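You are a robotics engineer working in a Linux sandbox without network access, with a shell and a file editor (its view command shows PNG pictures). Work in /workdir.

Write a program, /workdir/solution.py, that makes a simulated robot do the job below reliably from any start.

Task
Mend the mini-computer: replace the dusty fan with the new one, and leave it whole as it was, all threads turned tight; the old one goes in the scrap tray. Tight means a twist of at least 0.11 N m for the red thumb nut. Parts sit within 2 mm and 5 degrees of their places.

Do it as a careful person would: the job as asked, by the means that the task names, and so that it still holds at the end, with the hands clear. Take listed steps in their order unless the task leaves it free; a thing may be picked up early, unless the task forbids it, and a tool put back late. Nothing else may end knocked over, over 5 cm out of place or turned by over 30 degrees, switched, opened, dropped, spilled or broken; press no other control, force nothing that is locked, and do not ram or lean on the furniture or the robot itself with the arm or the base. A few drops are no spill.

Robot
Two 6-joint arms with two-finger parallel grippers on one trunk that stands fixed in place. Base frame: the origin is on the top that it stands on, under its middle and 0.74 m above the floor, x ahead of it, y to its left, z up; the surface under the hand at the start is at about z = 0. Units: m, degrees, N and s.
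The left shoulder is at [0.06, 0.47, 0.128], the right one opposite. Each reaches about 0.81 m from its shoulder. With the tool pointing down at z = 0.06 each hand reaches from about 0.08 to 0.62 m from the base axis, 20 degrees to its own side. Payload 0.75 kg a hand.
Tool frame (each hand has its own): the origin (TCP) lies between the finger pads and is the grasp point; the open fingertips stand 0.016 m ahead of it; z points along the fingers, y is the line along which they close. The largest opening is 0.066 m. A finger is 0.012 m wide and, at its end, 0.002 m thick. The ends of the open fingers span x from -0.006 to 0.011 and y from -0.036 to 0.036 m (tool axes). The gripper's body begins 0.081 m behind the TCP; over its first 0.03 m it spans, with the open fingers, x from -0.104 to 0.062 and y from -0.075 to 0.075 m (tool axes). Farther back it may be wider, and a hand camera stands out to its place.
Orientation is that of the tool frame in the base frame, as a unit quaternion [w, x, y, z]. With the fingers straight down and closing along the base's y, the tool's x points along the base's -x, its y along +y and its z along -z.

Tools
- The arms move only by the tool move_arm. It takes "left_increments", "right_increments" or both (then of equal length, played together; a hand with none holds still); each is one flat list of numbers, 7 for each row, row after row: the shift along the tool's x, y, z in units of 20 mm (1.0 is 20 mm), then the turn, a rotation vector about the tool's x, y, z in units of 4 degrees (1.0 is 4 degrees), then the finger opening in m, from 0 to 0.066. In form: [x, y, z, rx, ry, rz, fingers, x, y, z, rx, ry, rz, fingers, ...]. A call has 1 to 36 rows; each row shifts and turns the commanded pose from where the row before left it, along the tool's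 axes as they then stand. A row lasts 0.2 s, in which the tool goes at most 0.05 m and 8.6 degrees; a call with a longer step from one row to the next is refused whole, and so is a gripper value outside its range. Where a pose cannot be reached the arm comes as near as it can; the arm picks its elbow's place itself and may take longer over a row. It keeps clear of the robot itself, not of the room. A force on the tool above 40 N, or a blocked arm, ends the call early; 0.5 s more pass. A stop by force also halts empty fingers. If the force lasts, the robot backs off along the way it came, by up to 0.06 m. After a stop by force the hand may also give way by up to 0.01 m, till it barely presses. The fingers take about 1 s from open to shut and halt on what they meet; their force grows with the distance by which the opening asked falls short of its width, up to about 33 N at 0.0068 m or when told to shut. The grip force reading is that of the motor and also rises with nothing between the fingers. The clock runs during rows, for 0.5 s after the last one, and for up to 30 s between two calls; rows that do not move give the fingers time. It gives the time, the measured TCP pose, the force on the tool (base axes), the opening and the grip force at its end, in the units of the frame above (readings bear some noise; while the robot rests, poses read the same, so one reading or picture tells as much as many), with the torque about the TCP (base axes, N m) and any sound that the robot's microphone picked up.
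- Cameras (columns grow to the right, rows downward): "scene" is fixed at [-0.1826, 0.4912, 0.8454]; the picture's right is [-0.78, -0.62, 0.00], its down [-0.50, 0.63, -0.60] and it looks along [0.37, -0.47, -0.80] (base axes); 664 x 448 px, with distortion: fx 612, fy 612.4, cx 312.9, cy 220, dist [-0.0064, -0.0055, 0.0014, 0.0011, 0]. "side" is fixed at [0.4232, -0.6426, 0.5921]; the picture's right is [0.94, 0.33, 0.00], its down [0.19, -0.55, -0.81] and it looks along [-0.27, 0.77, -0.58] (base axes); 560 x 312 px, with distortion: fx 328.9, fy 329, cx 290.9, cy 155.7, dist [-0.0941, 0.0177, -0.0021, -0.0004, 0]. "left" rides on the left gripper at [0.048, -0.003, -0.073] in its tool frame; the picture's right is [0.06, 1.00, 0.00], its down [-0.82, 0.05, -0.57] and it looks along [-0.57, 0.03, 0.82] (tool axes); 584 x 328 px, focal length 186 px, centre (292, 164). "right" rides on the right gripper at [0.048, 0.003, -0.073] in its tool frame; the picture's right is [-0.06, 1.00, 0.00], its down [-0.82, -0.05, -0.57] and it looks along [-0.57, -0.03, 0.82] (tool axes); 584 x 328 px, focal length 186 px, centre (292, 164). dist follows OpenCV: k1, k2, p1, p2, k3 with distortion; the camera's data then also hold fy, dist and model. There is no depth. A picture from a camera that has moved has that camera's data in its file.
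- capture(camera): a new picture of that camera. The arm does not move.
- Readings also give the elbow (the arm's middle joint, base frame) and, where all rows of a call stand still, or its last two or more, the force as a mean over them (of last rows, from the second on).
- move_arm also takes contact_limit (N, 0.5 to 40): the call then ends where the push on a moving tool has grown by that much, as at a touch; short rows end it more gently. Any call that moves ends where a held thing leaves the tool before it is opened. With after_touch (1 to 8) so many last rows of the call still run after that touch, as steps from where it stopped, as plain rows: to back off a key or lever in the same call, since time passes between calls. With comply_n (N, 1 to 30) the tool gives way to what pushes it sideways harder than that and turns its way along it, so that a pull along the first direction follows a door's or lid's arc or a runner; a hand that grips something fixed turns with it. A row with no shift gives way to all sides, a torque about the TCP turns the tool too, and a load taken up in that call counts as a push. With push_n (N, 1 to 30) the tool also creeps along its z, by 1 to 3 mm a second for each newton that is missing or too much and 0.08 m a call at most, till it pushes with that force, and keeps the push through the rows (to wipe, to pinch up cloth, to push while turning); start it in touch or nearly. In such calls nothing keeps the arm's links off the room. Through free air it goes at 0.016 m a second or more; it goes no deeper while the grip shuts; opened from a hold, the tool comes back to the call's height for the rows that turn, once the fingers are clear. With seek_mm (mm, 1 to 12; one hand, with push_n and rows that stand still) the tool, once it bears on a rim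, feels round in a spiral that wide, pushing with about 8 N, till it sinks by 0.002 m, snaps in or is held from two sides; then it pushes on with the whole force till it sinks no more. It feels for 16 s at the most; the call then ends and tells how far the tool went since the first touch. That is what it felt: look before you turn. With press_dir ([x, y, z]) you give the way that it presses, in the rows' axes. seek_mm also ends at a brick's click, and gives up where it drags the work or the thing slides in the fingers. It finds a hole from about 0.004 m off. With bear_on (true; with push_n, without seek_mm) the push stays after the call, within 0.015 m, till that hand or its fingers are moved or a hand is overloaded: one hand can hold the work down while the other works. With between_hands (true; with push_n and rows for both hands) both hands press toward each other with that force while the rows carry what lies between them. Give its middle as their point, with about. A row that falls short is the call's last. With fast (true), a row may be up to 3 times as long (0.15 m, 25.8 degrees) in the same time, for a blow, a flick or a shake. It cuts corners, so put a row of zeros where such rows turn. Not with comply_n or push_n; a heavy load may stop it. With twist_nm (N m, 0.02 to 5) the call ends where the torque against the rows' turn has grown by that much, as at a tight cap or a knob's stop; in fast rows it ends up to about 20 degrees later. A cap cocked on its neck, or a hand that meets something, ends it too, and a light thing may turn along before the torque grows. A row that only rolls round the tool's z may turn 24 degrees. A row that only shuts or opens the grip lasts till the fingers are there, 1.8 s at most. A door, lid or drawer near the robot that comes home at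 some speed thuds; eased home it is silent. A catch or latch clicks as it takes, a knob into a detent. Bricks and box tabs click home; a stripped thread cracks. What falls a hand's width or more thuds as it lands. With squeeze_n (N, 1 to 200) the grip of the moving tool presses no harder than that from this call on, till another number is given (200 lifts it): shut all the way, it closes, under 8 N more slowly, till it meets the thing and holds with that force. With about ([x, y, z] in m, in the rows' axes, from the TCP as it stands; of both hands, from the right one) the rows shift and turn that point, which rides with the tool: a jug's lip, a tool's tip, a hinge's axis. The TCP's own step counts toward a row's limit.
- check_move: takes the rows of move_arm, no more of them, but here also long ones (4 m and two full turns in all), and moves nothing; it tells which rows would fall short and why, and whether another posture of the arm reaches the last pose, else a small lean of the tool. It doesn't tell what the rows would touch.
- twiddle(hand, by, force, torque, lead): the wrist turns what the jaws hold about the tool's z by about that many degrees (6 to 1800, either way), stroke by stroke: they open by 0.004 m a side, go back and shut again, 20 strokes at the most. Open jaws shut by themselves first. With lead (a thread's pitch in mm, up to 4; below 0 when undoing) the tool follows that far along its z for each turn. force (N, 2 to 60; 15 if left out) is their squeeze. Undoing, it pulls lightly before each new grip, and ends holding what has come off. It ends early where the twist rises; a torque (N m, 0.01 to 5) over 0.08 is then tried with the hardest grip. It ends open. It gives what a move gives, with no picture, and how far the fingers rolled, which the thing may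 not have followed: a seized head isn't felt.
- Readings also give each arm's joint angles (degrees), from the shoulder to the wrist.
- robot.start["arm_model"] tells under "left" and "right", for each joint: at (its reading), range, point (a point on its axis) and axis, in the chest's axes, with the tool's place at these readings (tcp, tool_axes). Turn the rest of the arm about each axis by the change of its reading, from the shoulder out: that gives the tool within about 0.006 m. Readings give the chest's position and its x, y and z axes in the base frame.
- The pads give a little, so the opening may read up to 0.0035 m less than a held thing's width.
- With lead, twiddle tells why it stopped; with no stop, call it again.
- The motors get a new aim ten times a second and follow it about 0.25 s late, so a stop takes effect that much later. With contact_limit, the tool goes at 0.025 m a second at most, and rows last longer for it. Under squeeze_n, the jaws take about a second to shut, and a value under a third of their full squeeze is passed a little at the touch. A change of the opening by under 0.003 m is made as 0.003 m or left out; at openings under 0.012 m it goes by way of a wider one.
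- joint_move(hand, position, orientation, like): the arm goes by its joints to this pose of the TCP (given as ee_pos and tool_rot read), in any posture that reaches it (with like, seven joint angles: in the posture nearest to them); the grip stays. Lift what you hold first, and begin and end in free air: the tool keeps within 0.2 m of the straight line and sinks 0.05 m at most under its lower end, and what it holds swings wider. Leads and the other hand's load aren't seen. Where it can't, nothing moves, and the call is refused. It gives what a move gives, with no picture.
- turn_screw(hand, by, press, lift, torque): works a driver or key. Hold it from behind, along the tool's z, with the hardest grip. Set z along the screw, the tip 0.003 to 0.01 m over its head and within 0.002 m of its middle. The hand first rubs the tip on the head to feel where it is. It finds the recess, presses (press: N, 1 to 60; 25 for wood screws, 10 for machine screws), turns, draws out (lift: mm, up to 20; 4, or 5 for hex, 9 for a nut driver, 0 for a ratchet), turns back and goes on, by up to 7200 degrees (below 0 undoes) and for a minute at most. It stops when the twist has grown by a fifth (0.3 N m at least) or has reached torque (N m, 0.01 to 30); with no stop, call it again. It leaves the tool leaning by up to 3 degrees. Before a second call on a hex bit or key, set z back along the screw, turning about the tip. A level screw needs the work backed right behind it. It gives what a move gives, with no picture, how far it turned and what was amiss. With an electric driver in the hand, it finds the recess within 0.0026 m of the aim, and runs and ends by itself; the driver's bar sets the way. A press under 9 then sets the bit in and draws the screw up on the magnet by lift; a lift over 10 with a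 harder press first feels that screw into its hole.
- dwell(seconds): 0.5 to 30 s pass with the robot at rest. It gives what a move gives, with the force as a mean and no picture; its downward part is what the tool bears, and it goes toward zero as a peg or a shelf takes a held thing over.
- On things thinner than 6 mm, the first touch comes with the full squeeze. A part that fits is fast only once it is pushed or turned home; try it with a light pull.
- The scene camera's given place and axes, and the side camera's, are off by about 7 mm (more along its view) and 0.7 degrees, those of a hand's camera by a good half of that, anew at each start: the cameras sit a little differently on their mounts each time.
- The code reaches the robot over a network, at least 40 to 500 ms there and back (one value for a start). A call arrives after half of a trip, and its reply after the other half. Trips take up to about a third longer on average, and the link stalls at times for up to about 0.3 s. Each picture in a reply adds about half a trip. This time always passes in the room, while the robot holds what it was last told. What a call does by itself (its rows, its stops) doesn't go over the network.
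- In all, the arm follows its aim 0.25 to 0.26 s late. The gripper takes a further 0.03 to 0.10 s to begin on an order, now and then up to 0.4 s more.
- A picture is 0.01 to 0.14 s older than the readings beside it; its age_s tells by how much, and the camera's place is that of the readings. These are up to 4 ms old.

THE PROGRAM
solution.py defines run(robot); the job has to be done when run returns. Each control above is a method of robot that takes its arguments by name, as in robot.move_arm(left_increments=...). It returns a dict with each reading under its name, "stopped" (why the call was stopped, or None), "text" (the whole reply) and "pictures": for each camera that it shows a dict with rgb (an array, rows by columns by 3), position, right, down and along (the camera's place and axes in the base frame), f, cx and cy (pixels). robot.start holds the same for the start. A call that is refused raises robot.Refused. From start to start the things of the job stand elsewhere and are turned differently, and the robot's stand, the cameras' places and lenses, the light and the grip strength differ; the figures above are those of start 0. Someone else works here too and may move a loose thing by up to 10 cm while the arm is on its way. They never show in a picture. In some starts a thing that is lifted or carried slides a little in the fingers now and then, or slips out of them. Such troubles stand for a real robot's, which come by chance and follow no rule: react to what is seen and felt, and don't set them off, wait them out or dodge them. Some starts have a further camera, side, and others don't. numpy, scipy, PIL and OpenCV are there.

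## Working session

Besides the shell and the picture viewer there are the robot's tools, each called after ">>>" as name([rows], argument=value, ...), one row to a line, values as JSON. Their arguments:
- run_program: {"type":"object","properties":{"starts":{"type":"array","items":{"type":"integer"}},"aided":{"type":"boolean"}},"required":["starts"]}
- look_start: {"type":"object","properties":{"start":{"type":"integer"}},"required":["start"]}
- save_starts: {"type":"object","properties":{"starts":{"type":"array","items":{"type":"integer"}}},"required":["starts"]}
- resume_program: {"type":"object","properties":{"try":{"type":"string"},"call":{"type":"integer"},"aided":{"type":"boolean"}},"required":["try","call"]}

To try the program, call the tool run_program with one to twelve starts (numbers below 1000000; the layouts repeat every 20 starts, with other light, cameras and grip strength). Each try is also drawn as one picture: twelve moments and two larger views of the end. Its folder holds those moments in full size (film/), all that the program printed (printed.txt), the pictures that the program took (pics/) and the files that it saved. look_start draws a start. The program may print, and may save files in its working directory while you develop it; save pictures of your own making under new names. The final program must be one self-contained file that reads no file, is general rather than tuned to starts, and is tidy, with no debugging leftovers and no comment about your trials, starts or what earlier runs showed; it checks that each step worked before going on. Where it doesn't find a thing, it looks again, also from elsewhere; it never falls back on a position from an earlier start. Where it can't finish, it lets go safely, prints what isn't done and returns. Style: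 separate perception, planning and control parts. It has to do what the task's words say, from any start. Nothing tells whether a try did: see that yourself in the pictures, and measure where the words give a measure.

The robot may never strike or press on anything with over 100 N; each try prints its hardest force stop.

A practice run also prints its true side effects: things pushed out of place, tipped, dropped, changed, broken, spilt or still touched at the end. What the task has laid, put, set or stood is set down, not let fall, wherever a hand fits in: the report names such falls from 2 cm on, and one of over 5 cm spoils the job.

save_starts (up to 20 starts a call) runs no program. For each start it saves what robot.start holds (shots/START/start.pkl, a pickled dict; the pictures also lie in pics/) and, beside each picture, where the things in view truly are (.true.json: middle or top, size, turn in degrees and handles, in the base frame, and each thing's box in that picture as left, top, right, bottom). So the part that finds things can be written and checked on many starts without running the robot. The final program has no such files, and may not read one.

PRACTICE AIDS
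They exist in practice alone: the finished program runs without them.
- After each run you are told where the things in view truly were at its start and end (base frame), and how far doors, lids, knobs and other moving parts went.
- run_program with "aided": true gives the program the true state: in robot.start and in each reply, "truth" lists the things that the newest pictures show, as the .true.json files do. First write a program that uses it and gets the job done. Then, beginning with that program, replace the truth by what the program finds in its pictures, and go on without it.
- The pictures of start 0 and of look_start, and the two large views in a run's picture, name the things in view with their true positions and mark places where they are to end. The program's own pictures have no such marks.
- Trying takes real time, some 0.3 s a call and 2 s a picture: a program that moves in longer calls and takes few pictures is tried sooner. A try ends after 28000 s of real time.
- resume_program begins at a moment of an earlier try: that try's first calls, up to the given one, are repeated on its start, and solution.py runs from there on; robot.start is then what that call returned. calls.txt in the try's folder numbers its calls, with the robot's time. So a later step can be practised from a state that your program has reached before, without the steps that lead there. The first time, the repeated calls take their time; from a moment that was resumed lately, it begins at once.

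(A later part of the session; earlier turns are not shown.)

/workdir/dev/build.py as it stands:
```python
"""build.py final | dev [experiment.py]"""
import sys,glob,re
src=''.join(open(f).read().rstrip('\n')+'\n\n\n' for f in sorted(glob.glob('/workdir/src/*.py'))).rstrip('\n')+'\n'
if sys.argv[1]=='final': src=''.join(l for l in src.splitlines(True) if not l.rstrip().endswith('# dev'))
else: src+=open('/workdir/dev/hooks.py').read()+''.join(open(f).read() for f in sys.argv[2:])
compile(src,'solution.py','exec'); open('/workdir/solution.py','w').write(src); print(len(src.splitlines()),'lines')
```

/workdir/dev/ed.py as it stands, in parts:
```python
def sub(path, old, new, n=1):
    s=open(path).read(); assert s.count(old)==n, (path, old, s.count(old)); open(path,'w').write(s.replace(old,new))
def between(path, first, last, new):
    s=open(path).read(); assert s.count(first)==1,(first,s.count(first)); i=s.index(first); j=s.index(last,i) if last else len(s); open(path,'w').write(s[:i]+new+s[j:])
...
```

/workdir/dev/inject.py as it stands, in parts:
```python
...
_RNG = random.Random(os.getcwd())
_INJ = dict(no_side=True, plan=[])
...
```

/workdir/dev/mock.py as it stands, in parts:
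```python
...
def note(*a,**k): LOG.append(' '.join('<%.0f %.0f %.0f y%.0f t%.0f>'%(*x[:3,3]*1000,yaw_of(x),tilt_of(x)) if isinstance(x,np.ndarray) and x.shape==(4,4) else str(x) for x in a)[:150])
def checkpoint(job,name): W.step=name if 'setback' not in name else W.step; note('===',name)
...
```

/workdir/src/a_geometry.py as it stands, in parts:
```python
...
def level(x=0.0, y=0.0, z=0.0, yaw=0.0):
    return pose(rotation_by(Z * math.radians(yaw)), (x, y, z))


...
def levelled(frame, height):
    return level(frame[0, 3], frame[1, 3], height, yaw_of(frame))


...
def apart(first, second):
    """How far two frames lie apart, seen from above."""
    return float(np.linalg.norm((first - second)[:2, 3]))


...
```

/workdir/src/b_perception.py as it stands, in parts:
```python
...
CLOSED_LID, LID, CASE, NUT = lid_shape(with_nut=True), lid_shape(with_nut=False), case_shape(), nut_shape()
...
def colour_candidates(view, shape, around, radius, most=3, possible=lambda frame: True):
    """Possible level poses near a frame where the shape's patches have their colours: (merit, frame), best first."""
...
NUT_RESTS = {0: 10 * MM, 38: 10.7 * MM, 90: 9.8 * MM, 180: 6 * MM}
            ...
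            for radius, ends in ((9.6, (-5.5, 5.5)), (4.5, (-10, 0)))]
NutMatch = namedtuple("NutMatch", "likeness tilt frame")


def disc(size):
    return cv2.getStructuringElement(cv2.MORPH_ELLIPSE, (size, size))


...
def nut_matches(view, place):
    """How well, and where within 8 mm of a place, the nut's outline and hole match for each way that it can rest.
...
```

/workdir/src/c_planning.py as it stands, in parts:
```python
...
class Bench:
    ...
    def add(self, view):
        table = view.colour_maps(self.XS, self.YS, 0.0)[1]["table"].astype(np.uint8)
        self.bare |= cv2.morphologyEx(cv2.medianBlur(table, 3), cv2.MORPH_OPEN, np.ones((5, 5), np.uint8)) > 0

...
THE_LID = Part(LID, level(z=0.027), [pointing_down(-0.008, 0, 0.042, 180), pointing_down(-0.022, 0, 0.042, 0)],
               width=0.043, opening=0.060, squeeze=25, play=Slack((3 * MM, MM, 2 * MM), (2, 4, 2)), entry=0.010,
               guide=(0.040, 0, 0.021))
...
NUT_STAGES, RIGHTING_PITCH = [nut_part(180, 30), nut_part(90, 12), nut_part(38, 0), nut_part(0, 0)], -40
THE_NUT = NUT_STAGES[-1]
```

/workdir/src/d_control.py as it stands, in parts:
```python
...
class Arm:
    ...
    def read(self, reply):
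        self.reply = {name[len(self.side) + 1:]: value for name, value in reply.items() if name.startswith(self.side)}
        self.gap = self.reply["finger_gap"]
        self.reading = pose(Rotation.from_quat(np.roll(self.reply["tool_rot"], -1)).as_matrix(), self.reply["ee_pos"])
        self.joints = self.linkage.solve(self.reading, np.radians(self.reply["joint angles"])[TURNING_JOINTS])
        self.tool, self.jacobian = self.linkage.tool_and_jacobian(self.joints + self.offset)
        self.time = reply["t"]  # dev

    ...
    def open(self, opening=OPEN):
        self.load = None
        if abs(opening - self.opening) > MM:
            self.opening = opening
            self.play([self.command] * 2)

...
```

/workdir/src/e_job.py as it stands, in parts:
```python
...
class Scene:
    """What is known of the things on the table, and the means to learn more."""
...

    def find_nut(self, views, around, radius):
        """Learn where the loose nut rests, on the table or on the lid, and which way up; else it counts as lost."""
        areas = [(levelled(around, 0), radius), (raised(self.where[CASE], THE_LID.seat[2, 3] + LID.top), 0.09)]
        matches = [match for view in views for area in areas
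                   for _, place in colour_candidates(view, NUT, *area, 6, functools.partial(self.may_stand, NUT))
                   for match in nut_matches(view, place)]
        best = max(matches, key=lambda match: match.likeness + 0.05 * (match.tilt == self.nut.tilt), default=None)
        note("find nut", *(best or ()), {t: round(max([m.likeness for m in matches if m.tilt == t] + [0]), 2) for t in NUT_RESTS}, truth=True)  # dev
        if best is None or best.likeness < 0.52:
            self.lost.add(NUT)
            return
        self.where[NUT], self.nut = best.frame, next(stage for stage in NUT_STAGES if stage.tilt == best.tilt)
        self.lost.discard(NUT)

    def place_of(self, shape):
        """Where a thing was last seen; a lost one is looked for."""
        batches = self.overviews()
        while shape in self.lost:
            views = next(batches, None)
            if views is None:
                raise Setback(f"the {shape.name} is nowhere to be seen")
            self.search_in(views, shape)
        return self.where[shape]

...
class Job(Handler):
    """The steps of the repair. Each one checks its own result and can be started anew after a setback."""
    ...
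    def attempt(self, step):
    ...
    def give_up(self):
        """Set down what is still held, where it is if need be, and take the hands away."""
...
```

```bash
cd /workdir && python3 - <<'E'
exec(open('/workdir/dev/ed.py').read())
between(E,"    def find_nut(self, views, around, radius):","    def place_of(self, shape):",'''    def find_nut(self, views, around, radius):
        """Learn where the loose nut rests, on the table or on the lid, and which way up; else it counts as lost."""
        lid = self.where[CASE] @ THE_LID.seat
        areas = [(levelled(around, 0), radius)] + [(lid @ middle, reach) for middle, reach in LEDGES_OF_LID]
        matches = [match for view in views for area in areas
                   for _, place in colour_candidates(view, NUT, *area, 6, functools.partial(self.may_stand, NUT))
                   for match in nut_matches(view, place)]
        best = max(matches, key=lambda match: match.likeness + 0.05 * (match.tilt == self.nut.tilt), default=None)
        note("find nut", *(best or ()), {t: round(max([m.likeness for m in matches if m.tilt == t] + [0]), 2) for t in NUT_RESTS}, truth=True)  # dev
        if best is None or best.likeness < NUT_LIKENESS:
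            self.lost.add(NUT)
            return
        self.where[NUT], self.nut = best.frame, next(stage for stage in NUT_STAGES if stage.tilt == best.tilt)
        self.lost.discard(NUT)

''')
sub(B,'''NutMatch = namedtuple("NutMatch", "likeness tilt frame")
''','''NutMatch = namedtuple("NutMatch", "likeness tilt frame")
NUT_LIKENESS = 0.52

# Where on the lid a fallen nut can stay, as (middle, radius): on its plate or on top of its fins.
LEDGES_OF_LID = [(level(z=LID.top), 0.09), (level(x=-0.022, z=LID.size[2]), 0.04)]
''')
E
cat dev/ed.py; sed -n '/def find_nut/,/def footprints/p' src/e_job.py
```

```text
def sub(path, old, new, n=1):
    s=open(path).read(); assert s.count(old)==n, (path, old, s.count(old)); open(path,'w').write(s.replace(old,new))
def between(path, first, last, new):
    s=open(path).read(); assert s.count(first)==1,(first,s.count(first)); i=s.index(first); j=s.index(last,i) if last else len(s); open(path,'w').write(s[:i]+new+s[j:])
A,B,C,D,E=['/workdir/src/%s.py'%n for n in ('a_geometry','b_perception','c_planning','d_control','e_job')]
    def find_nut(self, views, around, radius):
        """Learn where the loose nut rests, on the table or on the lid, and which way up; else it counts as lost."""
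        lid = self.where[CASE] @ THE_LID.seat
        areas = [(levelled(around, 0), radius)] + [(lid @ middle, reach) for middle, reach in LEDGES_OF_LID]
        matches = [match for view in views for area in areas
                   for _, place in colour_candidates(view, NUT, *area, 6, functools.partial(self.may_stand, NUT))
                   for match in nut_matches(view, place)]
        best = max(matches, key=lambda match: match.likeness + 0.05 * (match.tilt == self.nut.tilt), default=None)
        note("find nut", *(best or ()), {t: round(max([m.likeness for m in matches if m.tilt == t] + [0]), 2) for t in NUT_RESTS}, truth=True)  # dev
        if best is None or best.likeness < NUT_LIKENESS:
            self.lost.add(NUT)
            return
        self.where[NUT], self.nut = best.frame, next(stage for stage in NUT_STAGES if stage.tilt == best.tilt)
        self.lost.discard(NUT)

    def place_of(self, shape):
        """Where a thing was last seen; a lost one is looked for."""
        batches = self.overviews()
        while shape in self.lost:
            views = next(batches, None)
            if views is None:
                raise Setback(f"the {shape.name} is nowhere to be seen")
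            self.search_in(views, shape)
        return self.where[shape]

    def footprints(self, but=None):
```

```bash
cd /workdir && cat > dev/x45.py <<'E'


_find = Scene.find_nut
def _find2(self, views, around, radius):
    _find(self, views, around, radius)
    t = next((t for t in _STATE['truth'] if 'nut' in t['name']), None)
    note('   true nut', t and (t['centre'], t['tilt']))
Scene.find_nut = _find2
def experiment(robot):
    job = Job(robot)
    if not job.attempt(job.survey): return
    for step in (job.take_nut_off, job.put_nut_on, job.withdraw):
        checkpoint(job, step.__name__)
        if step == job.put_nut_on:
            far = apart(job.where[NUT], job.where[CASE] @ THE_NUT.seat)
            _INJ['plan'] = [['thumb nut', 0.08 + far + _RNG.uniform(-0.075, 0.03)]]
        if not job.attempt(step): print('FAILED', step.__name__); job.give_up(); return
    print('ok')
E
python3 dev/build.py dev dev/inject.py dev/x45.py
```

```text
1867 lines
```

>>> run_program(starts=[12,13,14,15,16,17,18,19,20,22,23,25], aided=true)

```text
start 12: the program ran to its end; ended at 514 s after 283 calls; force stops 0; side effects: none; picture: runs/046_start12/film.png
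truly, at the start (base frame, m): mini-computer middle [0.212, -0.065, 0.029], turned -115.0 degrees; new fan middle [0.312, -0.225, 0.019], turned -108.0 degrees; finned lid middle [0.212, -0.065, 0.046], turned -115.0 degrees; red thumb nut middle [0.195, -0.101, 0.058], turned -115.0 degrees; scrap top [0.33, 0.245, 0.004], turned -83.0 degrees; new parts tray middle [0.329, -0.255, 0.008], turned -64.0 degrees; scrap tray middle [0.33, 0.245, 0.014], turned -83.0 degrees; mini-computer leaflet middle [0.572, -0.064, 0.133], turned -90.0 degrees
truly, at the end (base frame, m): mini-computer middle [0.212, -0.065, 0.029], turned -115.0 degrees; new fan middle [0.312, -0.225, 0.019], turned -108.0 degrees; finned lid middle [0.212, -0.065, 0.046], turned -115.0 degrees; red thumb nut middle [0.195, -0.101, 0.062], turned 17.0 degrees; scrap top [0.33, 0.245, 0.004], turned -83.0 degrees; new parts tray middle [0.329, -0.255, 0.008], turned -64.0 degrees; scrap tray middle [0.33, 0.245, 0.014], turned -83.0 degrees; mended phone middle [0.268, -0.8, 0.008], turned -84.0 degrees; mini-computer leaflet middle [0.572, -0.064, 0.133], turned -90.0 degrees
injected drop thumb nut [259. -83. 116.]
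put_nut_on: injected drop
put_nut_on: the thumb nut is not where it was
put_nut_on: the thumb nut rests at a tilt of 180 degrees
ok

start 13: the program ran to its end; ended at 421 s after 208 calls; force stops 0; side effects: none; picture: runs/046_start13/film.png
truly, at the start (base frame, m): mini-computer middle [0.226, 0.022, 0.029], turned -83.0 degrees; new fan middle [0.171, -0.312, 0.019], turned 128.0 degrees; finned lid middle [0.226, 0.022, 0.046], turned -83.0 degrees; red thumb nut middle [0.23, -0.018, 0.058], turned -83.0 degrees; scrap top [0.169, 0.227, 0.004], turned -107.0 degrees; mini-computer leaflet middle [0.422, 0.005, 0.133], turned -88.0 degrees; new parts tray middle [0.203, -0.306, 0.008], turned -65.0 degrees; scrap tray middle [0.169, 0.227, 0.014], turned -107.0 degrees
truly, at the end (base frame, m): mini-computer middle [0.225, 0.023, 0.029], turned -84.0 degrees; new fan middle [0.171, -0.312, 0.019], turned 128.0 degrees; finned lid middle [0.225, 0.023, 0.046], turned -84.0 degrees; red thumb nut middle [0.229, -0.017, 0.062], turned 58.0 degrees; scrap top [0.169, 0.227, 0.004], turned -107.0 degrees; new parts tray middle [0.203, -0.306, 0.008], turned -65.0 degrees; scrap tray middle [0.169, 0.227, 0.014], turned -107.0 degrees; mini-computer leaflet middle [0.422, 0.005, 0.133], turned -88.0 degrees
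injected drop thumb nut [213.  13. 110.]
put_nut_on: injected drop
ok

start 14: the program ran to its end; ended at 378 s after 188 calls; force stops 0; side effects: none; picture: runs/046_start14/film.png
truly, at the start (base frame, m): mini-computer middle [0.213, 0.081, 0.029], turned -150.0 degrees; new fan middle [0.371, -0.234, 0.014], turned -69.0 degrees; finned lid middle [0.213, 0.081, 0.046], turned -150.0 degrees; red thumb nut middle [0.178, 0.061, 0.058], turned -150.0 degrees; scrap top [0.304, 0.326, 0.004], turned -109.0 degrees; mini-computer leaflet middle [0.518, 0.086, 0.133], turned -93.0 degrees; new parts tray middle [0.311, -0.191, 0.008], turned -112.0 degrees; scrap tray middle [0.304, 0.326, 0.014], turned -109.0 degrees
truly, at the end (base frame, m): mini-computer middle [0.212, 0.082, 0.029], turned -150.0 degrees; new fan middle [0.371, -0.234, 0.014], turned -69.0 degrees; finned lid middle [0.212, 0.082, 0.046], turned -150.0 degrees; red thumb nut middle [0.178, 0.062, 0.062], turned 172.0 degrees; scrap top [0.304, 0.326, 0.004], turned -109.0 degrees; scrap tray middle [0.304, 0.326, 0.014], turned -109.0 degrees; new parts tray middle [0.311, -0.191, 0.008], turned -112.0 degrees; mini-computer leaflet middle [0.518, 0.086, 0.133], turned -93.0 degrees
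injected drop thumb nut [191.  49. 118.]
put_nut_on: injected drop
ok

start 15: the program ran to its end; ended at 468 s after 253 calls; force stops 0; side effects: none; picture: runs/046_start15/film.png
truly, at the start (base frame, m): mini-computer middle [0.25, -0.038, 0.029], turned -87.0 degrees; new fan middle [0.217, -0.267, 0.015], turned -103.0 degrees; finned lid middle [0.25, -0.038, 0.046], turned -87.0 degrees; red thumb nut middle [0.252, -0.078, 0.058], turned -87.0 degrees; scrap top [0.252, 0.31, 0.004], turned -101.0 degrees; mini-computer leaflet middle [0.449, 0.049, 0.133], turned -90.0 degrees; new parts tray middle [0.258, -0.264, 0.008], turned -82.0 degrees; scrap tray middle [0.252, 0.31, 0.014], turned -101.0 degrees
truly, at the end (base frame, m): mini-computer middle [0.249, -0.041, 0.029], turned -88.0 degrees; new fan middle [0.217, -0.267, 0.015], turned -103.0 degrees; finned lid middle [0.249, -0.041, 0.046], turned -88.0 degrees; red thumb nut middle [0.25, -0.081, 0.062], turned -107.0 degrees; scrap top [0.252, 0.31, 0.004], turned -101.0 degrees; scrap tray middle [0.252, 0.31, 0.014], turned -101.0 degrees; new parts tray middle [0.258, -0.264, 0.008], turned -82.0 degrees; mini-computer leaflet middle [0.449, 0.049, 0.133], turned -90.0 degrees
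injected drop thumb nut [ 268. -128.  115.]
put_nut_on: injected drop
put_nut_on: the thumb nut rests at a tilt of 180 degrees
ok

start 16: the program ran to its end; ended at 380 s after 212 calls; force stops 0; side effects: none; picture: runs/046_start16/film.png
truly, at the start (base frame, m): mini-computer middle [0.176, 0.037, 0.029], turned -163.0 degrees; new fan middle [0.267, -0.252, 0.014], turned 10.0 degrees; finned lid middle [0.176, 0.037, 0.046], turned -163.0 degrees; red thumb nut middle [0.138, 0.025, 0.058], turned -163.0 degrees; scrap top [0.295, 0.319, 0.004], turned -95.0 degrees; mini-computer leaflet middle [0.512, 0.014, 0.133], turned -89.0 degrees; new parts tray middle [0.33, -0.181, 0.008], turned -87.0 degrees; scrap tray middle [0.295, 0.319, 0.014], turned -95.0 degrees
truly, at the end (base frame, m): mini-computer middle [0.176, 0.036, 0.029], turned -162.0 degrees; new fan middle [0.267, -0.252, 0.014], turned 10.0 degrees; finned lid middle [0.176, 0.037, 0.046], turned -162.0 degrees; red thumb nut middle [0.138, 0.024, 0.062], turned -121.0 degrees; scrap top [0.295, 0.319, 0.004], turned -95.0 degrees; scrap tray middle [0.295, 0.319, 0.014], turned -95.0 degrees; new parts tray middle [0.33, -0.181, 0.008], turned -87.0 degrees; mended phone middle [0.218, -0.75, 0.008], turned -84.0 degrees
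injected drop thumb nut [131.  28. 114.]
put_nut_on: injected drop
ok

start 17: the program ran to its end; ended at 536 s after 282 calls; force stops 8, the hardest at 49 N; side effects: none; picture: runs/046_start17/film.png
truly, at the start (base frame, m): mini-computer middle [0.189, 0.041, 0.029], turned -143.0 degrees; new fan middle [0.356, -0.316, 0.016], turned -156.0 degrees; finned lid middle [0.189, 0.041, 0.046], turned -143.0 degrees; red thumb nut middle [0.157, 0.017, 0.058], turned -143.0 degrees; scrap top [0.341, 0.287, 0.004], turned -74.0 degrees; mini-computer leaflet middle [0.523, -0.074, 0.133], turned -92.0 degrees; scrap tray middle [0.341, 0.287, 0.014], turned -74.0 degrees; new parts tray middle [0.305, -0.269, 0.008], turned -85.0 degrees
truly, at the end (base frame, m): mini-computer middle [0.189, 0.041, 0.029], turned -143.0 degrees; new fan middle [0.356, -0.316, 0.016], turned -156.0 degrees; finned lid middle [0.189, 0.04, 0.046], turned -143.0 degrees; red thumb nut middle [0.136, 0.092, 0.008], turned -91.0 degrees; scrap top [0.341, 0.287, 0.004], turned -74.0 degrees; scrap tray middle [0.341, 0.287, 0.014], turned -74.0 degrees; new parts tray middle [0.305, -0.269, 0.008], turned -85.0 degrees; mini-computer leaflet middle [0.523, -0.074, 0.133], turned -92.0 degrees; mended phone middle [0.218, -0.8, 0.008], turned -84.0 degrees
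injected drop thumb nut [157.  73. 108.]
put_nut_on: injected drop
put_nut_on: the left arm stopped short: stopped in row 8 (left hand): the force on the tool passed its limit at 44 N (the readings are from after the stop); the commanded pose is now the measured one
put_nut_on: the left arm stopped short: stopped in row 7 (left hand): the force on the tool passed its limit at 46 N (the readings are from after the stop); the commanded pose is now the measured one
put_nut_on: something is in the way of the left arm
put_nut_on: something is in the way of the left arm
put_nut_on: the left arm stopped short: stopped in row 7 (left hand): the force on the tool passed its limit at 48 N (the readings are from after the stop); the commanded pose is now the measured one
put_nut_on: the left arm stopped short: stopped in row 7 (left hand): the force on the tool passed its limit at 48 N (the readings are from after the stop); the commanded pose is now the measured one
put_nut_on: something is in the way of the left arm
put_nut_on: the left arm stopped short: stopped in row 7 (left hand): the force on the tool passed its limit at 48 N (the readings are from after the stop); the commanded pose is now the measured one
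put_nut_on: the left arm stopped short: stopped in row 7 (left hand): the force on the tool passed its limit at 47 N (the readings are from after the stop); the commanded pose is now the measured one
put_nut_on: the left arm stopped short: stopped in row 8 (left hand): the force on the tool passed its limit at 44 N (the readings are from after the stop); the commanded pose is now the measured one
put_nut_on: the left arm stopped short: stopped in row 7 (left hand): the force on the tool passed its limit at 49 N (the readings are from after the stop); the commanded pose is now the measured one
FAILED put_nut_on

start 18: the program ran to its end; ended at 488 s after 238 calls; force stops 0; side effects: none; picture: runs/046_start18/film.png
truly, at the start (base frame, m): mini-computer middle [0.155, 0.007, 0.029], turned -80.0 degrees; new fan middle [0.263, -0.26, 0.016], turned -42.0 degrees; finned lid middle [0.155, 0.007, 0.046], turned -80.0 degrees; red thumb nut middle [0.162, -0.032, 0.058], turned -80.0 degrees; scrap top [0.287, 0.295, 0.004], turned -122.0 degrees; scrap tray middle [0.287, 0.295, 0.014], turned -122.0 degrees; new parts tray middle [0.304, -0.216, 0.008], turned -95.0 degrees; mini-computer leaflet middle [0.518, -0.036, 0.133], turned -90.0 degrees
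truly, at the end (base frame, m): mini-computer middle [0.155, 0.008, 0.029], turned -80.0 degrees; new fan middle [0.263, -0.26, 0.016], turned -42.0 degrees; finned lid middle [0.155, 0.008, 0.046], turned -80.0 degrees; red thumb nut middle [0.162, -0.032, 0.062], turned 54.0 degrees; scrap top [0.287, 0.295, 0.004], turned -122.0 degrees; scrap tray middle [0.287, 0.295, 0.014], turned -122.0 degrees; new parts tray middle [0.304, -0.216, 0.008], turned -95.0 degrees; mended phone middle [0.218, -0.75, 0.008], turned -84.0 degrees; mini-computer leaflet middle [0.518, -0.036, 0.133], turned -90.0 degrees
injected drop thumb nut [178. -23. 109.]
put_nut_on: injected drop
put_nut_on: the thumb nut rests at a tilt of 90 degrees
put_nut_on: the thumb nut is not where it was
ok

start 19: the program ran to its end; ended at 744 s after 372 calls; force stops 0; side effects: none; picture: runs/046_start19/film.png
truly, at the start (base frame, m): mini-computer middle [0.241, -0.045, 0.029], turned -71.0 degrees; new fan middle [0.368, -0.152, 0.013], turned -158.0 degrees; finned lid middle [0.241, -0.045, 0.046], turned -71.0 degrees; red thumb nut middle [0.255, -0.083, 0.058], turned -71.0 degrees; scrap top [0.258, 0.323, 0.004], turned -76.0 degrees; new parts tray middle [0.321, -0.225, 0.008], turned -89.0 degrees; mini-computer leaflet middle [0.529, -0.003, 0.133], turned -89.0 degrees; scrap tray middle [0.258, 0.323, 0.014], turned -76.0 degrees
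truly, at the end (base frame, m): mini-computer middle [0.241, -0.047, 0.029], turned -72.0 degrees; new fan middle [0.368, -0.152, 0.013], turned -158.0 degrees; finned lid middle [0.241, -0.047, 0.046], turned -72.0 degrees; red thumb nut middle [0.253, -0.085, 0.062], turned 100.0 degrees; scrap top [0.258, 0.323, 0.004], turned -76.0 degrees; scrap tray middle [0.258, 0.323, 0.014], turned -76.0 degrees; new parts tray middle [0.321, -0.225, 0.008], turned -89.0 degrees; mended phone middle [0.218, -0.75, 0.008], turned -84.0 degrees
injected drop thumb nut [216. -38. 105.]
put_nut_on: injected drop
put_nut_on: the thumb nut rests at a tilt of 90 degrees
put_nut_on: the thumb nut rests at a tilt of 180 degrees
put_nut_on: the right arm stopped short: out of reach
put_nut_on: the right arm stopped short: out of reach
put_nut_on: the fingers do not get down beside the thumb nut
put_nut_on: the thumb nut has moved
ok

start 20: the program ran to its end; ended at 435 s after 227 calls; force stops 3, the hardest at 48 N; side effects: none; picture: runs/046_start20/film.png
truly, at the start (base frame, m): mini-computer middle [0.189, 0.007, 0.029], turned -31.0 degrees; new fan middle [0.368, -0.213, 0.014], turned -68.0 degrees; finned lid middle [0.189, 0.007, 0.046], turned -31.0 degrees; red thumb nut middle [0.223, -0.014, 0.058], turned -31.0 degrees; scrap top [0.265, 0.32, 0.004], turned -103.0 degrees; scrap tray middle [0.265, 0.32, 0.014], turned -103.0 degrees; mini-computer leaflet middle [0.52, 0.062, 0.133], turned -89.0 degrees; new parts tray middle [0.292, -0.18, 0.008], turned -76.0 degrees
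truly, at the end (base frame, m): mini-computer middle [0.189, 0.006, 0.029], turned -31.0 degrees; new fan middle [0.368, -0.213, 0.014], turned -68.0 degrees; finned lid middle [0.189, 0.007, 0.046], turned -31.0 degrees; red thumb nut middle [0.242, 0.062, 0.009], turned 86.0 degrees; scrap top [0.265, 0.32, 0.004], turned -103.0 degrees; scrap tray middle [0.265, 0.32, 0.014], turned -103.0 degrees; new parts tray middle [0.292, -0.18, 0.008], turned -76.0 degrees; mended phone middle [0.218, -0.75, 0.008], turned -84.0 degrees; mini-computer leaflet middle [0.52, 0.062, 0.133], turned -89.0 degrees
injected drop thumb nut [244.  45. 111.]
put_nut_on: injected drop
put_nut_on: the thumb nut rests at a tilt of 38 degrees
put_nut_on: something is in the way of the left arm
put_nut_on: the left arm stopped short: stopped in row 8 (left hand): the force on the tool passed its limit at 46 N (the readings are from after the stop); the commanded pose is now the measured one
put_nut_on: something is in the way of the left arm
put_nut_on: something is in the way of the left arm
put_nut_on: something is in the way of the left arm
put_nut_on: the left arm stopped short: stopped in row 7 (left hand): the force on the tool passed its limit at 48 N (the readings are from after the stop); the commanded pose is now the measured one
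put_nut_on: something is in the way of the left arm
put_nut_on: something is in the way of the left arm
put_nut_on: something is in the way of the left arm
put_nut_on: the left arm stopped short: stopped in row 7 (left hand): the force on the tool passed its limit at 46 N (the readings are from after the stop); the commanded pose is now the measured one
FAILED put_nut_on

start 22: the program ran to its end; ended at 501 s after 288 calls; force stops 0; side effects: none; picture: runs/046_start22/film.png
truly, at the start (base frame, m): mini-computer middle [0.171, 0.123, 0.029], turned -15.0 degrees; new fan middle [0.285, -0.268, 0.013], turned -44.0 degrees; finned lid middle [0.171, 0.123, 0.046], turned -15.0 degrees; red thumb nut middle [0.209, 0.113, 0.058], turned -15.0 degrees; scrap top [0.251, 0.344, 0.004], turned -116.0 degrees; scrap tray middle [0.251, 0.344, 0.014], turned -116.0 degrees; new parts tray middle [0.36, -0.211, 0.008], turned -97.0 degrees; mini-computer leaflet middle [0.514, 0.124, 0.133], turned -93.0 degrees; mended phone middle [0.218, -0.75, 0.008], turned -84.0 degrees
truly, at the end (base frame, m): mini-computer middle [0.171, 0.127, 0.029], turned -12.0 degrees; new fan middle [0.285, -0.268, 0.013], turned -44.0 degrees; finned lid middle [0.171, 0.127, 0.046], turned -12.0 degrees; red thumb nut middle [0.211, 0.119, 0.062], turned 178.0 degrees; scrap top [0.251, 0.344, 0.004], turned -116.0 degrees; scrap tray middle [0.251, 0.344, 0.014], turned -116.0 degrees; new parts tray middle [0.36, -0.211, 0.008], turned -97.0 degrees; mini-computer leaflet middle [0.514, 0.124, 0.133], turned -93.0 degrees
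injected drop thumb nut [217.  69. 113.]
put_nut_on: injected drop
put_nut_on: the thumb nut is not where it was
put_nut_on: the thumb nut rests at a tilt of 180 degrees
ok

start 23: the program ran to its end; ended at 421 s after 212 calls; force stops 0; side effects: none; picture: runs/046_start23/film.png
truly, at the start (base frame, m): mini-computer middle [0.133, 0.079, 0.029], turned -93.0 degrees; new fan middle [0.29, -0.259, 0.015], turned 89.0 degrees; finned lid middle [0.133, 0.079, 0.046], turned -93.0 degrees; red thumb nut middle [0.131, 0.039, 0.058], turned -93.0 degrees; scrap top [0.198, 0.283, 0.004], turned -90.0 degrees; mini-computer leaflet middle [0.425, 0.005, 0.133], turned -90.0 degrees; new parts tray middle [0.244, -0.23, 0.008], turned -96.0 degrees; scrap tray middle [0.198, 0.283, 0.014], turned -90.0 degrees
truly, at the end (base frame, m): mini-computer middle [0.133, 0.079, 0.029], turned -93.0 degrees; new fan middle [0.29, -0.259, 0.015], turned 89.0 degrees; finned lid middle [0.133, 0.079, 0.046], turned -93.0 degrees; red thumb nut middle [0.152, 0.001, 0.008], turned -73.0 degrees; scrap top [0.198, 0.283, 0.004], turned -90.0 degrees; scrap tray middle [0.198, 0.283, 0.014], turned -90.0 degrees; new parts tray middle [0.244, -0.23, 0.008], turned -96.0 degrees; mini-computer leaflet middle [0.425, 0.005, 0.133], turned -90.0 degrees
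injected drop thumb nut [151.  22. 111.]
put_nut_on: injected drop
put_nut_on: the thumb nut rests at a tilt of 180 degrees
put_nut_on: the thumb nut rests at a tilt of 0 degrees
put_nut_on: the thumb nut rests at a tilt of 180 degrees
put_nut_on: the thumb nut is not where it was
put_nut_on: the thumb nut is not where it was
put_nut_on: the thumb nut is not where it was
put_nut_on: the thumb nut is not where it was
put_nut_on: the thumb nut is not where it was
put_nut_on: the thumb nut is not where it was
put_nut_on: the thumb nut is not where it was
put_nut_on: the thumb nut is not where it was
FAILED put_nut_on

start 25: the program ran to its end; ended at 383 s after 197 calls; force stops 0; side effects: none; picture: runs/046_start25/film.png
truly, at the start (base frame, m): mini-computer middle [0.19, -0.066, 0.029], turned -50.0 degrees; new fan middle [0.365, -0.25, 0.014], turned 122.0 degrees; finned lid middle [0.19, -0.066, 0.046], turned -50.0 degrees; red thumb nut middle [0.216, -0.096, 0.058], turned -50.0 degrees; scrap top [0.374, 0.223, 0.004], turned -96.0 degrees; scrap tray middle [0.374, 0.223, 0.014], turned -96.0 degrees; mini-computer leaflet middle [0.563, 0.124, 0.133], turned -87.0 degrees; new parts tray middle [0.399, -0.236, 0.008], turned -66.0 degrees
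truly, at the end (base frame, m): mini-computer middle [0.19, -0.066, 0.029], turned -50.0 degrees; new fan middle [0.365, -0.25, 0.014], turned 122.0 degrees; finned lid middle [0.191, -0.065, 0.046], turned -49.0 degrees; red thumb nut middle [0.295, -0.1, 0.01], turned 129.0 degrees; scrap top [0.374, 0.223, 0.004], turned -96.0 degrees; new parts tray middle [0.399, -0.236, 0.008], turned -66.0 degrees; scrap tray middle [0.374, 0.223, 0.014], turned -96.0 degrees; mini-computer leaflet middle [0.563, 0.124, 0.133], turned -87.0 degrees; mended phone middle [0.268, -0.8, 0.008], turned -84.0 degrees
injected drop thumb nut [ 302. -101.  112.]
put_nut_on: injected drop
put_nut_on: the thumb nut rests at a tilt of 90 degrees
put_nut_on: something is in the way of the right arm
put_nut_on: something is in the way of the right arm
put_nut_on: something is in the way of the right arm
put_nut_on: something is in the way of the right arm
put_nut_on: something is in the way of the right arm
put_nut_on: something is in the way of the right arm
put_nut_on: something is in the way of the right arm
put_nut_on: something is in the way of the right arm
put_nut_on: something is in the way of the right arm
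put_nut_on: something is in the way of the right arm
FAILED put_nut_on
```

```bash
cd /workdir && for s in 23 19; do echo "=== $s"; grep -E "find nut|true nut|SETBACK|INJECTED|shut|spot for|hand for|out of reach" runs/046_start$s/out.txt | awk '/INJECTED/{f=1} f' | sed 's/np.float[0-9]*(\([-0-9.]*\))/\1/g; s/ t0.0,0.0//' | awk '/true nut/{printf " TRUE %s %s %s %s", $5,$6,$7,$8; next} {printf "\n%s", substr($0,1,150)}' | head -42; done; for s in 12 18 22; do echo; echo "=== $s"; grep -E "find nut|true nut|SETBACK|INJECTED" runs/046_start$s/out.txt | awk '/INJECTED/{f=1} f' | sed 's/np.float[0-9]*(\([-0-9.]*\))/\1/g; s/ t0.0,0.0//' | awk '/true nut/{printf " TRUE %s %s %s %s", $5,$6,$7,$8; next} {printf "\n%s", substr($0,1,150)}' | head -11; done
```

```text
=== 23

107 188 INJECTED DROP thumb nut <151.5 21.9 111.2 y50.8 t0.0,0.2>
108 189 SETBACK injected drop
112 194 find nut 0.96 180 <158.4 4.6 0.0 y0.0> {0: 0.79, 38: 0.64, 90: 0.5, 180: 0.96} v21 TRUE ([0.152, 0.001, 0.008], 180)
112 194 SETBACK the thumb nut rests at a tilt of 180 degrees
113 196 hand for thumb nut [ 6.   16.51] [ 6.   16.51]
120 213 find nut 0.73 0 <166.7 -7.8 0.0 y0.0> {0: 0.73, 38: 0.38, 90: 0.44, 180: 0.66} v23 TRUE ([0.152, 0.001, 0.008], 180)
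120 213 SETBACK the thumb nut rests at a tilt of 0 degrees
123 219 hand for thumb nut [14.94 17.61] [24.69 24.09]
132 239 find nut 0.98 180 <166.0 -3.5 0.0 y0.0> {0: 0.88, 38: 0.67, 90: 0.54, 180: 0.98} v27 TRUE ([0.152, 0.001, 0.008], 180)
132 239 SETBACK the thumb nut rests at a tilt of 180 degrees
134 245 hand for thumb nut [5.99 6.  ] [5.99 6.  ]
138 251 find nut 0.34 90 <178.8 131.2 64.0 y-78.0> {0: 0.28, 38: 0.25, 90: 0.34, 180: 0.28} v28 TRUE ([0.152, 0.001, 0.008], 180)
138 251 SETBACK the thumb nut is not where it was
142 260 find nut 0.83 180 <166.7 -0.0 0.0 y0.0> {0: 0.78, 38: 0.57, 90: 0.72, 180: 0.83} v28 TRUE ([0.152, 0.001, 0.008], 180)
142 260 hand for thumb nut [5.91 5.94] [5.91 5.94]
146 271 find nut 0.43 38 <162.7 -6.0 0.0 y126.0> {0: 0.21, 38: 0.43, 90: 0.39, 180: 0.22} v29 TRUE ([0.152, 0.001, 0.008], 180)
146 271 SETBACK the thumb nut is not where it was
150 279 find nut 0.81 180 <166.7 -0.0 0.0 y0.0> {0: 0.65, 38: 0.56, 90: 0.67, 180: 0.81} v29 TRUE ([0.152, 0.001, 0.008], 180)
150 279 hand for thumb nut [5.91 5.92] [5.91 5.92]
154 291 find nut 0.37 90 <179.7 135.1 64.0 y120.0> {0: 0.28, 38: 0.25, 90: 0.37, 180: 0.27} v30 TRUE ([0.152, 0.001, 0.008], 180)
154 291 SETBACK the thumb nut is not where it was
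158 299 find nut 0.81 180 <166.7 -0.0 0.0 y0.0> {0: 0.71, 38: 0.57, 90: 0.75, 180: 0.81} v30 TRUE ([0.152, 0.001, 0.008], 180)
158 299 hand for thumb nut [5.9  5.89] [5.9  5.89]
163 311 find nut {0: 0, 38: 0, 90: 0, 180: 0} v31 TRUE ([0.152, 0.001, 0.008], 180)
163 311 SETBACK the thumb nut is not where it was
169 322 find nut 0.81 180 <166.7 -0.0 0.0 y0.0> {0: 0.74, 38: 0.57, 90: 0.73, 180: 0.81} v31 TRUE ([0.152, 0.001, 0.008], 180)
169 322 hand for thumb nut [5.83 5.86] [5.83 5.86]
173 334 find nut 0.43 38 <161.6 -5.9 0.0 y90.0> {0: 0.2, 38: 0.43, 90: 0.28, 180: 0.21} v32 TRUE ([0.152, 0.001, 0.008], 180)
173 334 SETBACK the thumb nut is not where it was
179 346 find nut 0.83 180 <166.7 -0.0 0.0 y0.0> {0: 0.77, 38: 0.56, 90: 0.74, 180: 0.83} v32 TRUE ([0.152, 0.001, 0.008], 180)
179 346 hand for thumb nut [5.83 5.84] [5.83 5.84]
183 358 find nut 0.37 90 <180.0 134.9 64.0 y120.0> {0: 0.28, 38: 0.25, 90: 0.37, 180: 0.27} v33 TRUE ([0.152, 0.001, 0.008], 180)
183 358 SETBACK the thumb nut is not where it was
187 367 find nut 0.82 180 <166.7 -0.0 0.0 y0.0> {0: 0.72, 38: 0.57, 90: 0.71, 180: 0.82} v33 TRUE ([0.152, 0.001, 0.008], 180)
187 367 hand for thumb nut [5.82 5.81] [5.82 5.81]
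191 378 find nut {0: 0, 38: 0, 90: 0, 180: 0} v34 TRUE ([0.152, 0.001, 0.008], 180)
191 378 SETBACK the thumb nut is not where it was
197 389 find nut 0.82 180 <166.7 -0.0 0.0 y0.0> {0: 0.78, 38: 0.57, 90: 0.73, 180: 0.82} v34 TRUE ([0.152, 0.001, 0.008], 180)
197 389 hand for thumb nut [5.75 5.78] [5.75 5.78]
201 401 find nut 0.65 180 <161.6 -4.0 0.0 y0.0> {0: 0.68, 38: 0.48, 90: 0.38, 180: 0.65} v35 TRUE ([0.152, 0.001, 0.008], 180)
205 407 find nut 0.81 180 <165.7 -4.4 0.0 y0.0> {0: 0.85, 38: 0.53, 90: 0.45, 180: 0.81} v36 TRUE ([0.152, 0.001, 0.008], 180)
=== 19

133 263 INJECTED DROP thumb nut <216.5 -37.8 105.4 y-171.6 t-0.3,-0.7>
134 264 SETBACK injected drop
138 270 find nut 0.76 90 <132.8 -72.9 0.0 y-126.0> {0: 0.61, 38: 0.71, 90: 0.76, 180: 0.74} v22 TRUE ([0.136, -0.081, 0.008], 180)
138 270 SETBACK the thumb nut rests at a tilt of 90 degrees
139 272 hand for thumb nut [5.96 6.01] [5.96 6.01]
141 276 find nut 1.04 180 <131.1 -73.9 0.0 y0.0> {0: 0.88, 38: 0.61, 90: 0.57, 180: 1.04} v23 TRUE ([0.136, -0.081, 0.008], 180)
141 276 SETBACK the thumb nut rests at a tilt of 180 degrees
144 281 hand for thumb nut [12.57 13.61] [12.57 13.61]
145 286 TEXT right hand out of reach, approached as far as the arm can: row 15 (row 15: the arm would meet the robot's body; short by 0.002 m and 5.0 
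145 286 t: 285.5 | right hand out of reach, approached as far as the arm can: row 15 (row 15: the arm would meet the robot's body; short by 0.002 m an
146 287 SETBACK the right arm stopped short: out of reach
148 290 hand for thumb nut [5.95 5.95] [5.95 5.95]
150 294 TEXT right hand out of reach, approached as far as the arm can: row 2 (row 2: the arm would meet the robot's body; short by 0.003 m and 2.0 de
150 294 t: 294.5 | right hand out of reach, approached as far as the arm can: row 2 (row 2: the arm would meet the robot's body; short by 0.003 m and 
152 296 SETBACK the right arm stopped short: out of reach
154 300 hand for thumb nut [5.93 5.94] [5.93 5.94]
158 306 find nut 0.93 180 <131.7 -74.1 0.0 y0.0> {0: 0.94, 38: 0.65, 90: 0.46, 180: 0.93} v24 TRUE ([0.136, -0.081, 0.008], 180)
162 313 find nut 1.11 180 <131.2 -74.4 0.0 y0.0> {0: 0.96, 38: 0.57, 90: 0.56, 180: 1.11} v25 TRUE ([0.136, -0.081, 0.008], 180)
166 320 find nut 1.10 180 <131.0 -74.3 0.0 y0.0> {0: 1.1, 38: 0.64, 90: 0.52, 180: 1.1} v26 TRUE ([0.136, -0.081, 0.008], 180)
171 331 SETBACK the fingers do not get down beside the thumb nut
175 339 hand for thumb nut [5.92 5.93] [5.92 5.93]
179 346 find nut 0.88 180 <130.4 -73.2 0.0 y0.0> {0: 0.89, 38: 0.49, 90: 0.44, 180: 0.88} v27 TRUE ([0.136, -0.081, 0.008], 180)
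185 356 find nut 1.04 180 <129.7 -73.3 0.0 y0.0> {0: 1.07, 38: 0.66, 90: 0.57, 180: 1.04} v28 TRUE ([0.136, -0.081, 0.008], 180)
187 360 find nut 1.10 180 <129.6 -73.1 0.0 y0.0> {0: 1.07, 38: 0.67, 90: 0.55, 180: 1.1} v29 TRUE ([0.136, -0.081, 0.008], 180)
193 372 shut 18.60 33.20 [125.41 -75.88  16.73]
196 378 hand for lid [-26.66  33.75  34.97  30.82] [-26.66  33.75  34.97  30.82]
196 378 spot for thumb nut <130.0 80.0 0.0 y0.0>
210 406 find nut 1.07 90 <129.1 74.2 0.0 y78.0> {0: 0.71, 38: 0.8, 90: 1.07, 180: 0.76} v32 TRUE ([0.137, 0.065, 0.01], 90)
210 406 hand for thumb nut [ 30.5 -90. ] [ 30.5 -90. ]
218 430 find nut 0.75 90 <138.7 66.0 0.0 y72.0> {0: 0.58, 38: 0.53, 90: 0.75, 180: 0.56} v34 TRUE ([0.137, 0.065, 0.01], 90)
220 435 find nut 0.88 90 <208.5 139.2 0.0 y84.0> {0: 0.64, 38: 0.76, 90: 0.88, 180: 0.66} v35 TRUE ([0.204, 0.141, 0.01], 90)
220 435 SETBACK the thumb nut has moved
222 440 hand for thumb nut [ 30.27 -90.  ] [ 30.27 -90.  ]
224 442 find nut 0.75 90 <205.7 141.5 0.0 y84.0> {0: 0.57, 38: 0.56, 90: 0.75, 180: 0.57} v36 TRUE ([0.204, 0.141, 0.01], 90)
226 447 find nut 0.78 90 <205.2 141.9 0.0 y84.0> {0: 0.58, 38: 0.63, 90: 0.78, 180: 0.58} v37 TRUE ([0.204, 0.141, 0.01], 90)
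228 451 find nut 0.80 90 <204.5 141.6 0.0 y84.0> {0: 0.58, 38: 0.65, 90: 0.8, 180: 0.58} v38 TRUE ([0.204, 0.141, 0.01], 90)
232 459 shut 18.40 33.30 [204.79 144.03  22.23]
235 464 hand for lid [-21.17  33.83  31.84  30.74] [-21.17  33.83  31.84  30.74]
235 464 spot for thumb nut <205.0 145.0 0.0 y0.0>
248 489 find nut 0.78 38 <204.4 148.1 0.0 y66.0> {0: 0.56, 38: 0.78, 90: 0.62, 180: 0.47} v41 TRUE ([0.204, 0.149, 0.009], 37)
248 489 hand for thumb nut [ 31.05 -90.  ] [ 31.05 -90.  ]

=== 12

122 223 INJECTED DROP thumb nut <259.0 -83.2 115.6 y-174.1 t0.1,-0.4>
123 224 SETBACK injected drop
127 229 find nut {0: 0, 38: 0, 90: 0, 180: 0} v23 TRUE None   
127 229 SETBACK the thumb nut is not where it was
133 239 find nut 0.86 180 <377.2 -90.5 0.0 y0.0> {0: 0.65, 38: 0.7, 90: 0.64, 180: 0.86} v23 TRUE None   
144 262 find nut 1.04 180 <359.1 -93.9 0.0 y0.0> {0: 0.95, 38: 0.7, 90: 0.58, 180: 1.04} v27 TRUE None   
144 262 SETBACK the thumb nut rests at a tilt of 180 degrees
149 272 find nut 0.92 180 <358.6 -94.0 0.0 y0.0> {0: 0.89, 38: 0.58, 90: 0.47, 180: 0.92} v28 TRUE None   
152 277 find nut 1.01 180 <358.6 -94.0 0.0 y0.0> {0: 0.89, 38: 0.51, 90: 0.57, 180: 1.01} v29 TRUE None   
154 280 find nut 1.02 180 <359.1 -93.8 0.0 y0.0> {0: 0.87, 38: 0.66, 90: 0.53, 180: 1.02} v30 TRUE None   

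=== 18

109 215 INJECTED DROP thumb nut <178.0 -23.3 109.1 y82.6 t0.6,-0.1>
110 216 SETBACK injected drop
115 223 find nut 0.60 90 <177.1 -9.9 50.0 y-78.0> {0: 0.52, 38: 0.56, 90: 0.6, 180: 0.53} v21 TRUE ([0.158, -0.017, 0.06], 90)
115 223 SETBACK the thumb nut rests at a tilt of 90 degrees
118 233 find nut 0.67 90 <178.2 -10.5 50.0 y-96.0> {0: 0.49, 38: 0.46, 90: 0.67, 180: 0.49} v22 TRUE ([0.158, -0.017, 0.06], 90)
121 239 find nut 0.72 90 <177.9 -10.6 50.0 y-78.0> {0: 0.5, 38: 0.49, 90: 0.72, 180: 0.51} v23 TRUE ([0.158, -0.017, 0.06], 90)
123 244 find nut 0.68 90 <177.8 -10.7 50.0 y-78.0> {0: 0.54, 38: 0.51, 90: 0.68, 180: 0.53} v24 TRUE ([0.158, -0.017, 0.06], 90)
144 284 find nut 0.78 38 <156.5 209.9 0.0 y174.0> {0: 0.58, 38: 0.78, 90: 0.62, 180: 0.49} v27 TRUE ([0.145, 0.202, 0.009], 37)
147 290 find nut 1.00 38 <156.3 209.7 0.0 y174.0> {0: 0.65, 38: 1.0, 90: 0.49, 180: 0.58} v28 TRUE ([0.145, 0.202, 0.009], 37)
149 294 find nut 0.94 38 <156.2 209.6 0.0 y174.0> {0: 0.73, 38: 0.94, 90: 0.59, 180: 0.71} v29 TRUE ([0.145, 0.202, 0.009], 37)

=== 22

117 199 INJECTED DROP thumb nut <217.1 68.8 113.1 y42.1 t-0.4,-0.2>
118 200 SETBACK injected drop
122 204 find nut {0: 0, 38: 0, 90: 0, 180: 0} v21 TRUE None   
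122 204 SETBACK the thumb nut is not where it was
125 209 find nut 0.68 180 <169.6 -48.2 0.0 y0.0> {0: 0.58, 38: 0.43, 90: 0.42, 180: 0.68} v21 TRUE None   
136 230 find nut 1.05 180 <179.7 -42.1 0.0 y0.0> {0: 1.05, 38: 0.67, 90: 0.68, 180: 1.05} v25 TRUE None   
136 230 SETBACK the thumb nut rests at a tilt of 180 degrees
141 240 find nut 0.94 180 <181.2 -43.5 0.0 y0.0> {0: 0.97, 38: 0.69, 90: 0.48, 180: 0.94} v26 TRUE None   
144 245 find nut 1.04 180 <179.5 -40.6 0.0 y0.0> {0: 0.87, 38: 0.57, 90: 0.59, 180: 1.04} v27 TRUE None   
146 249 find nut 1.05 180 <179.6 -40.2 0.0 y0.0> {0: 0.94, 38: 0.67, 90: 0.59, 180: 1.05} v28 TRUE None   
```

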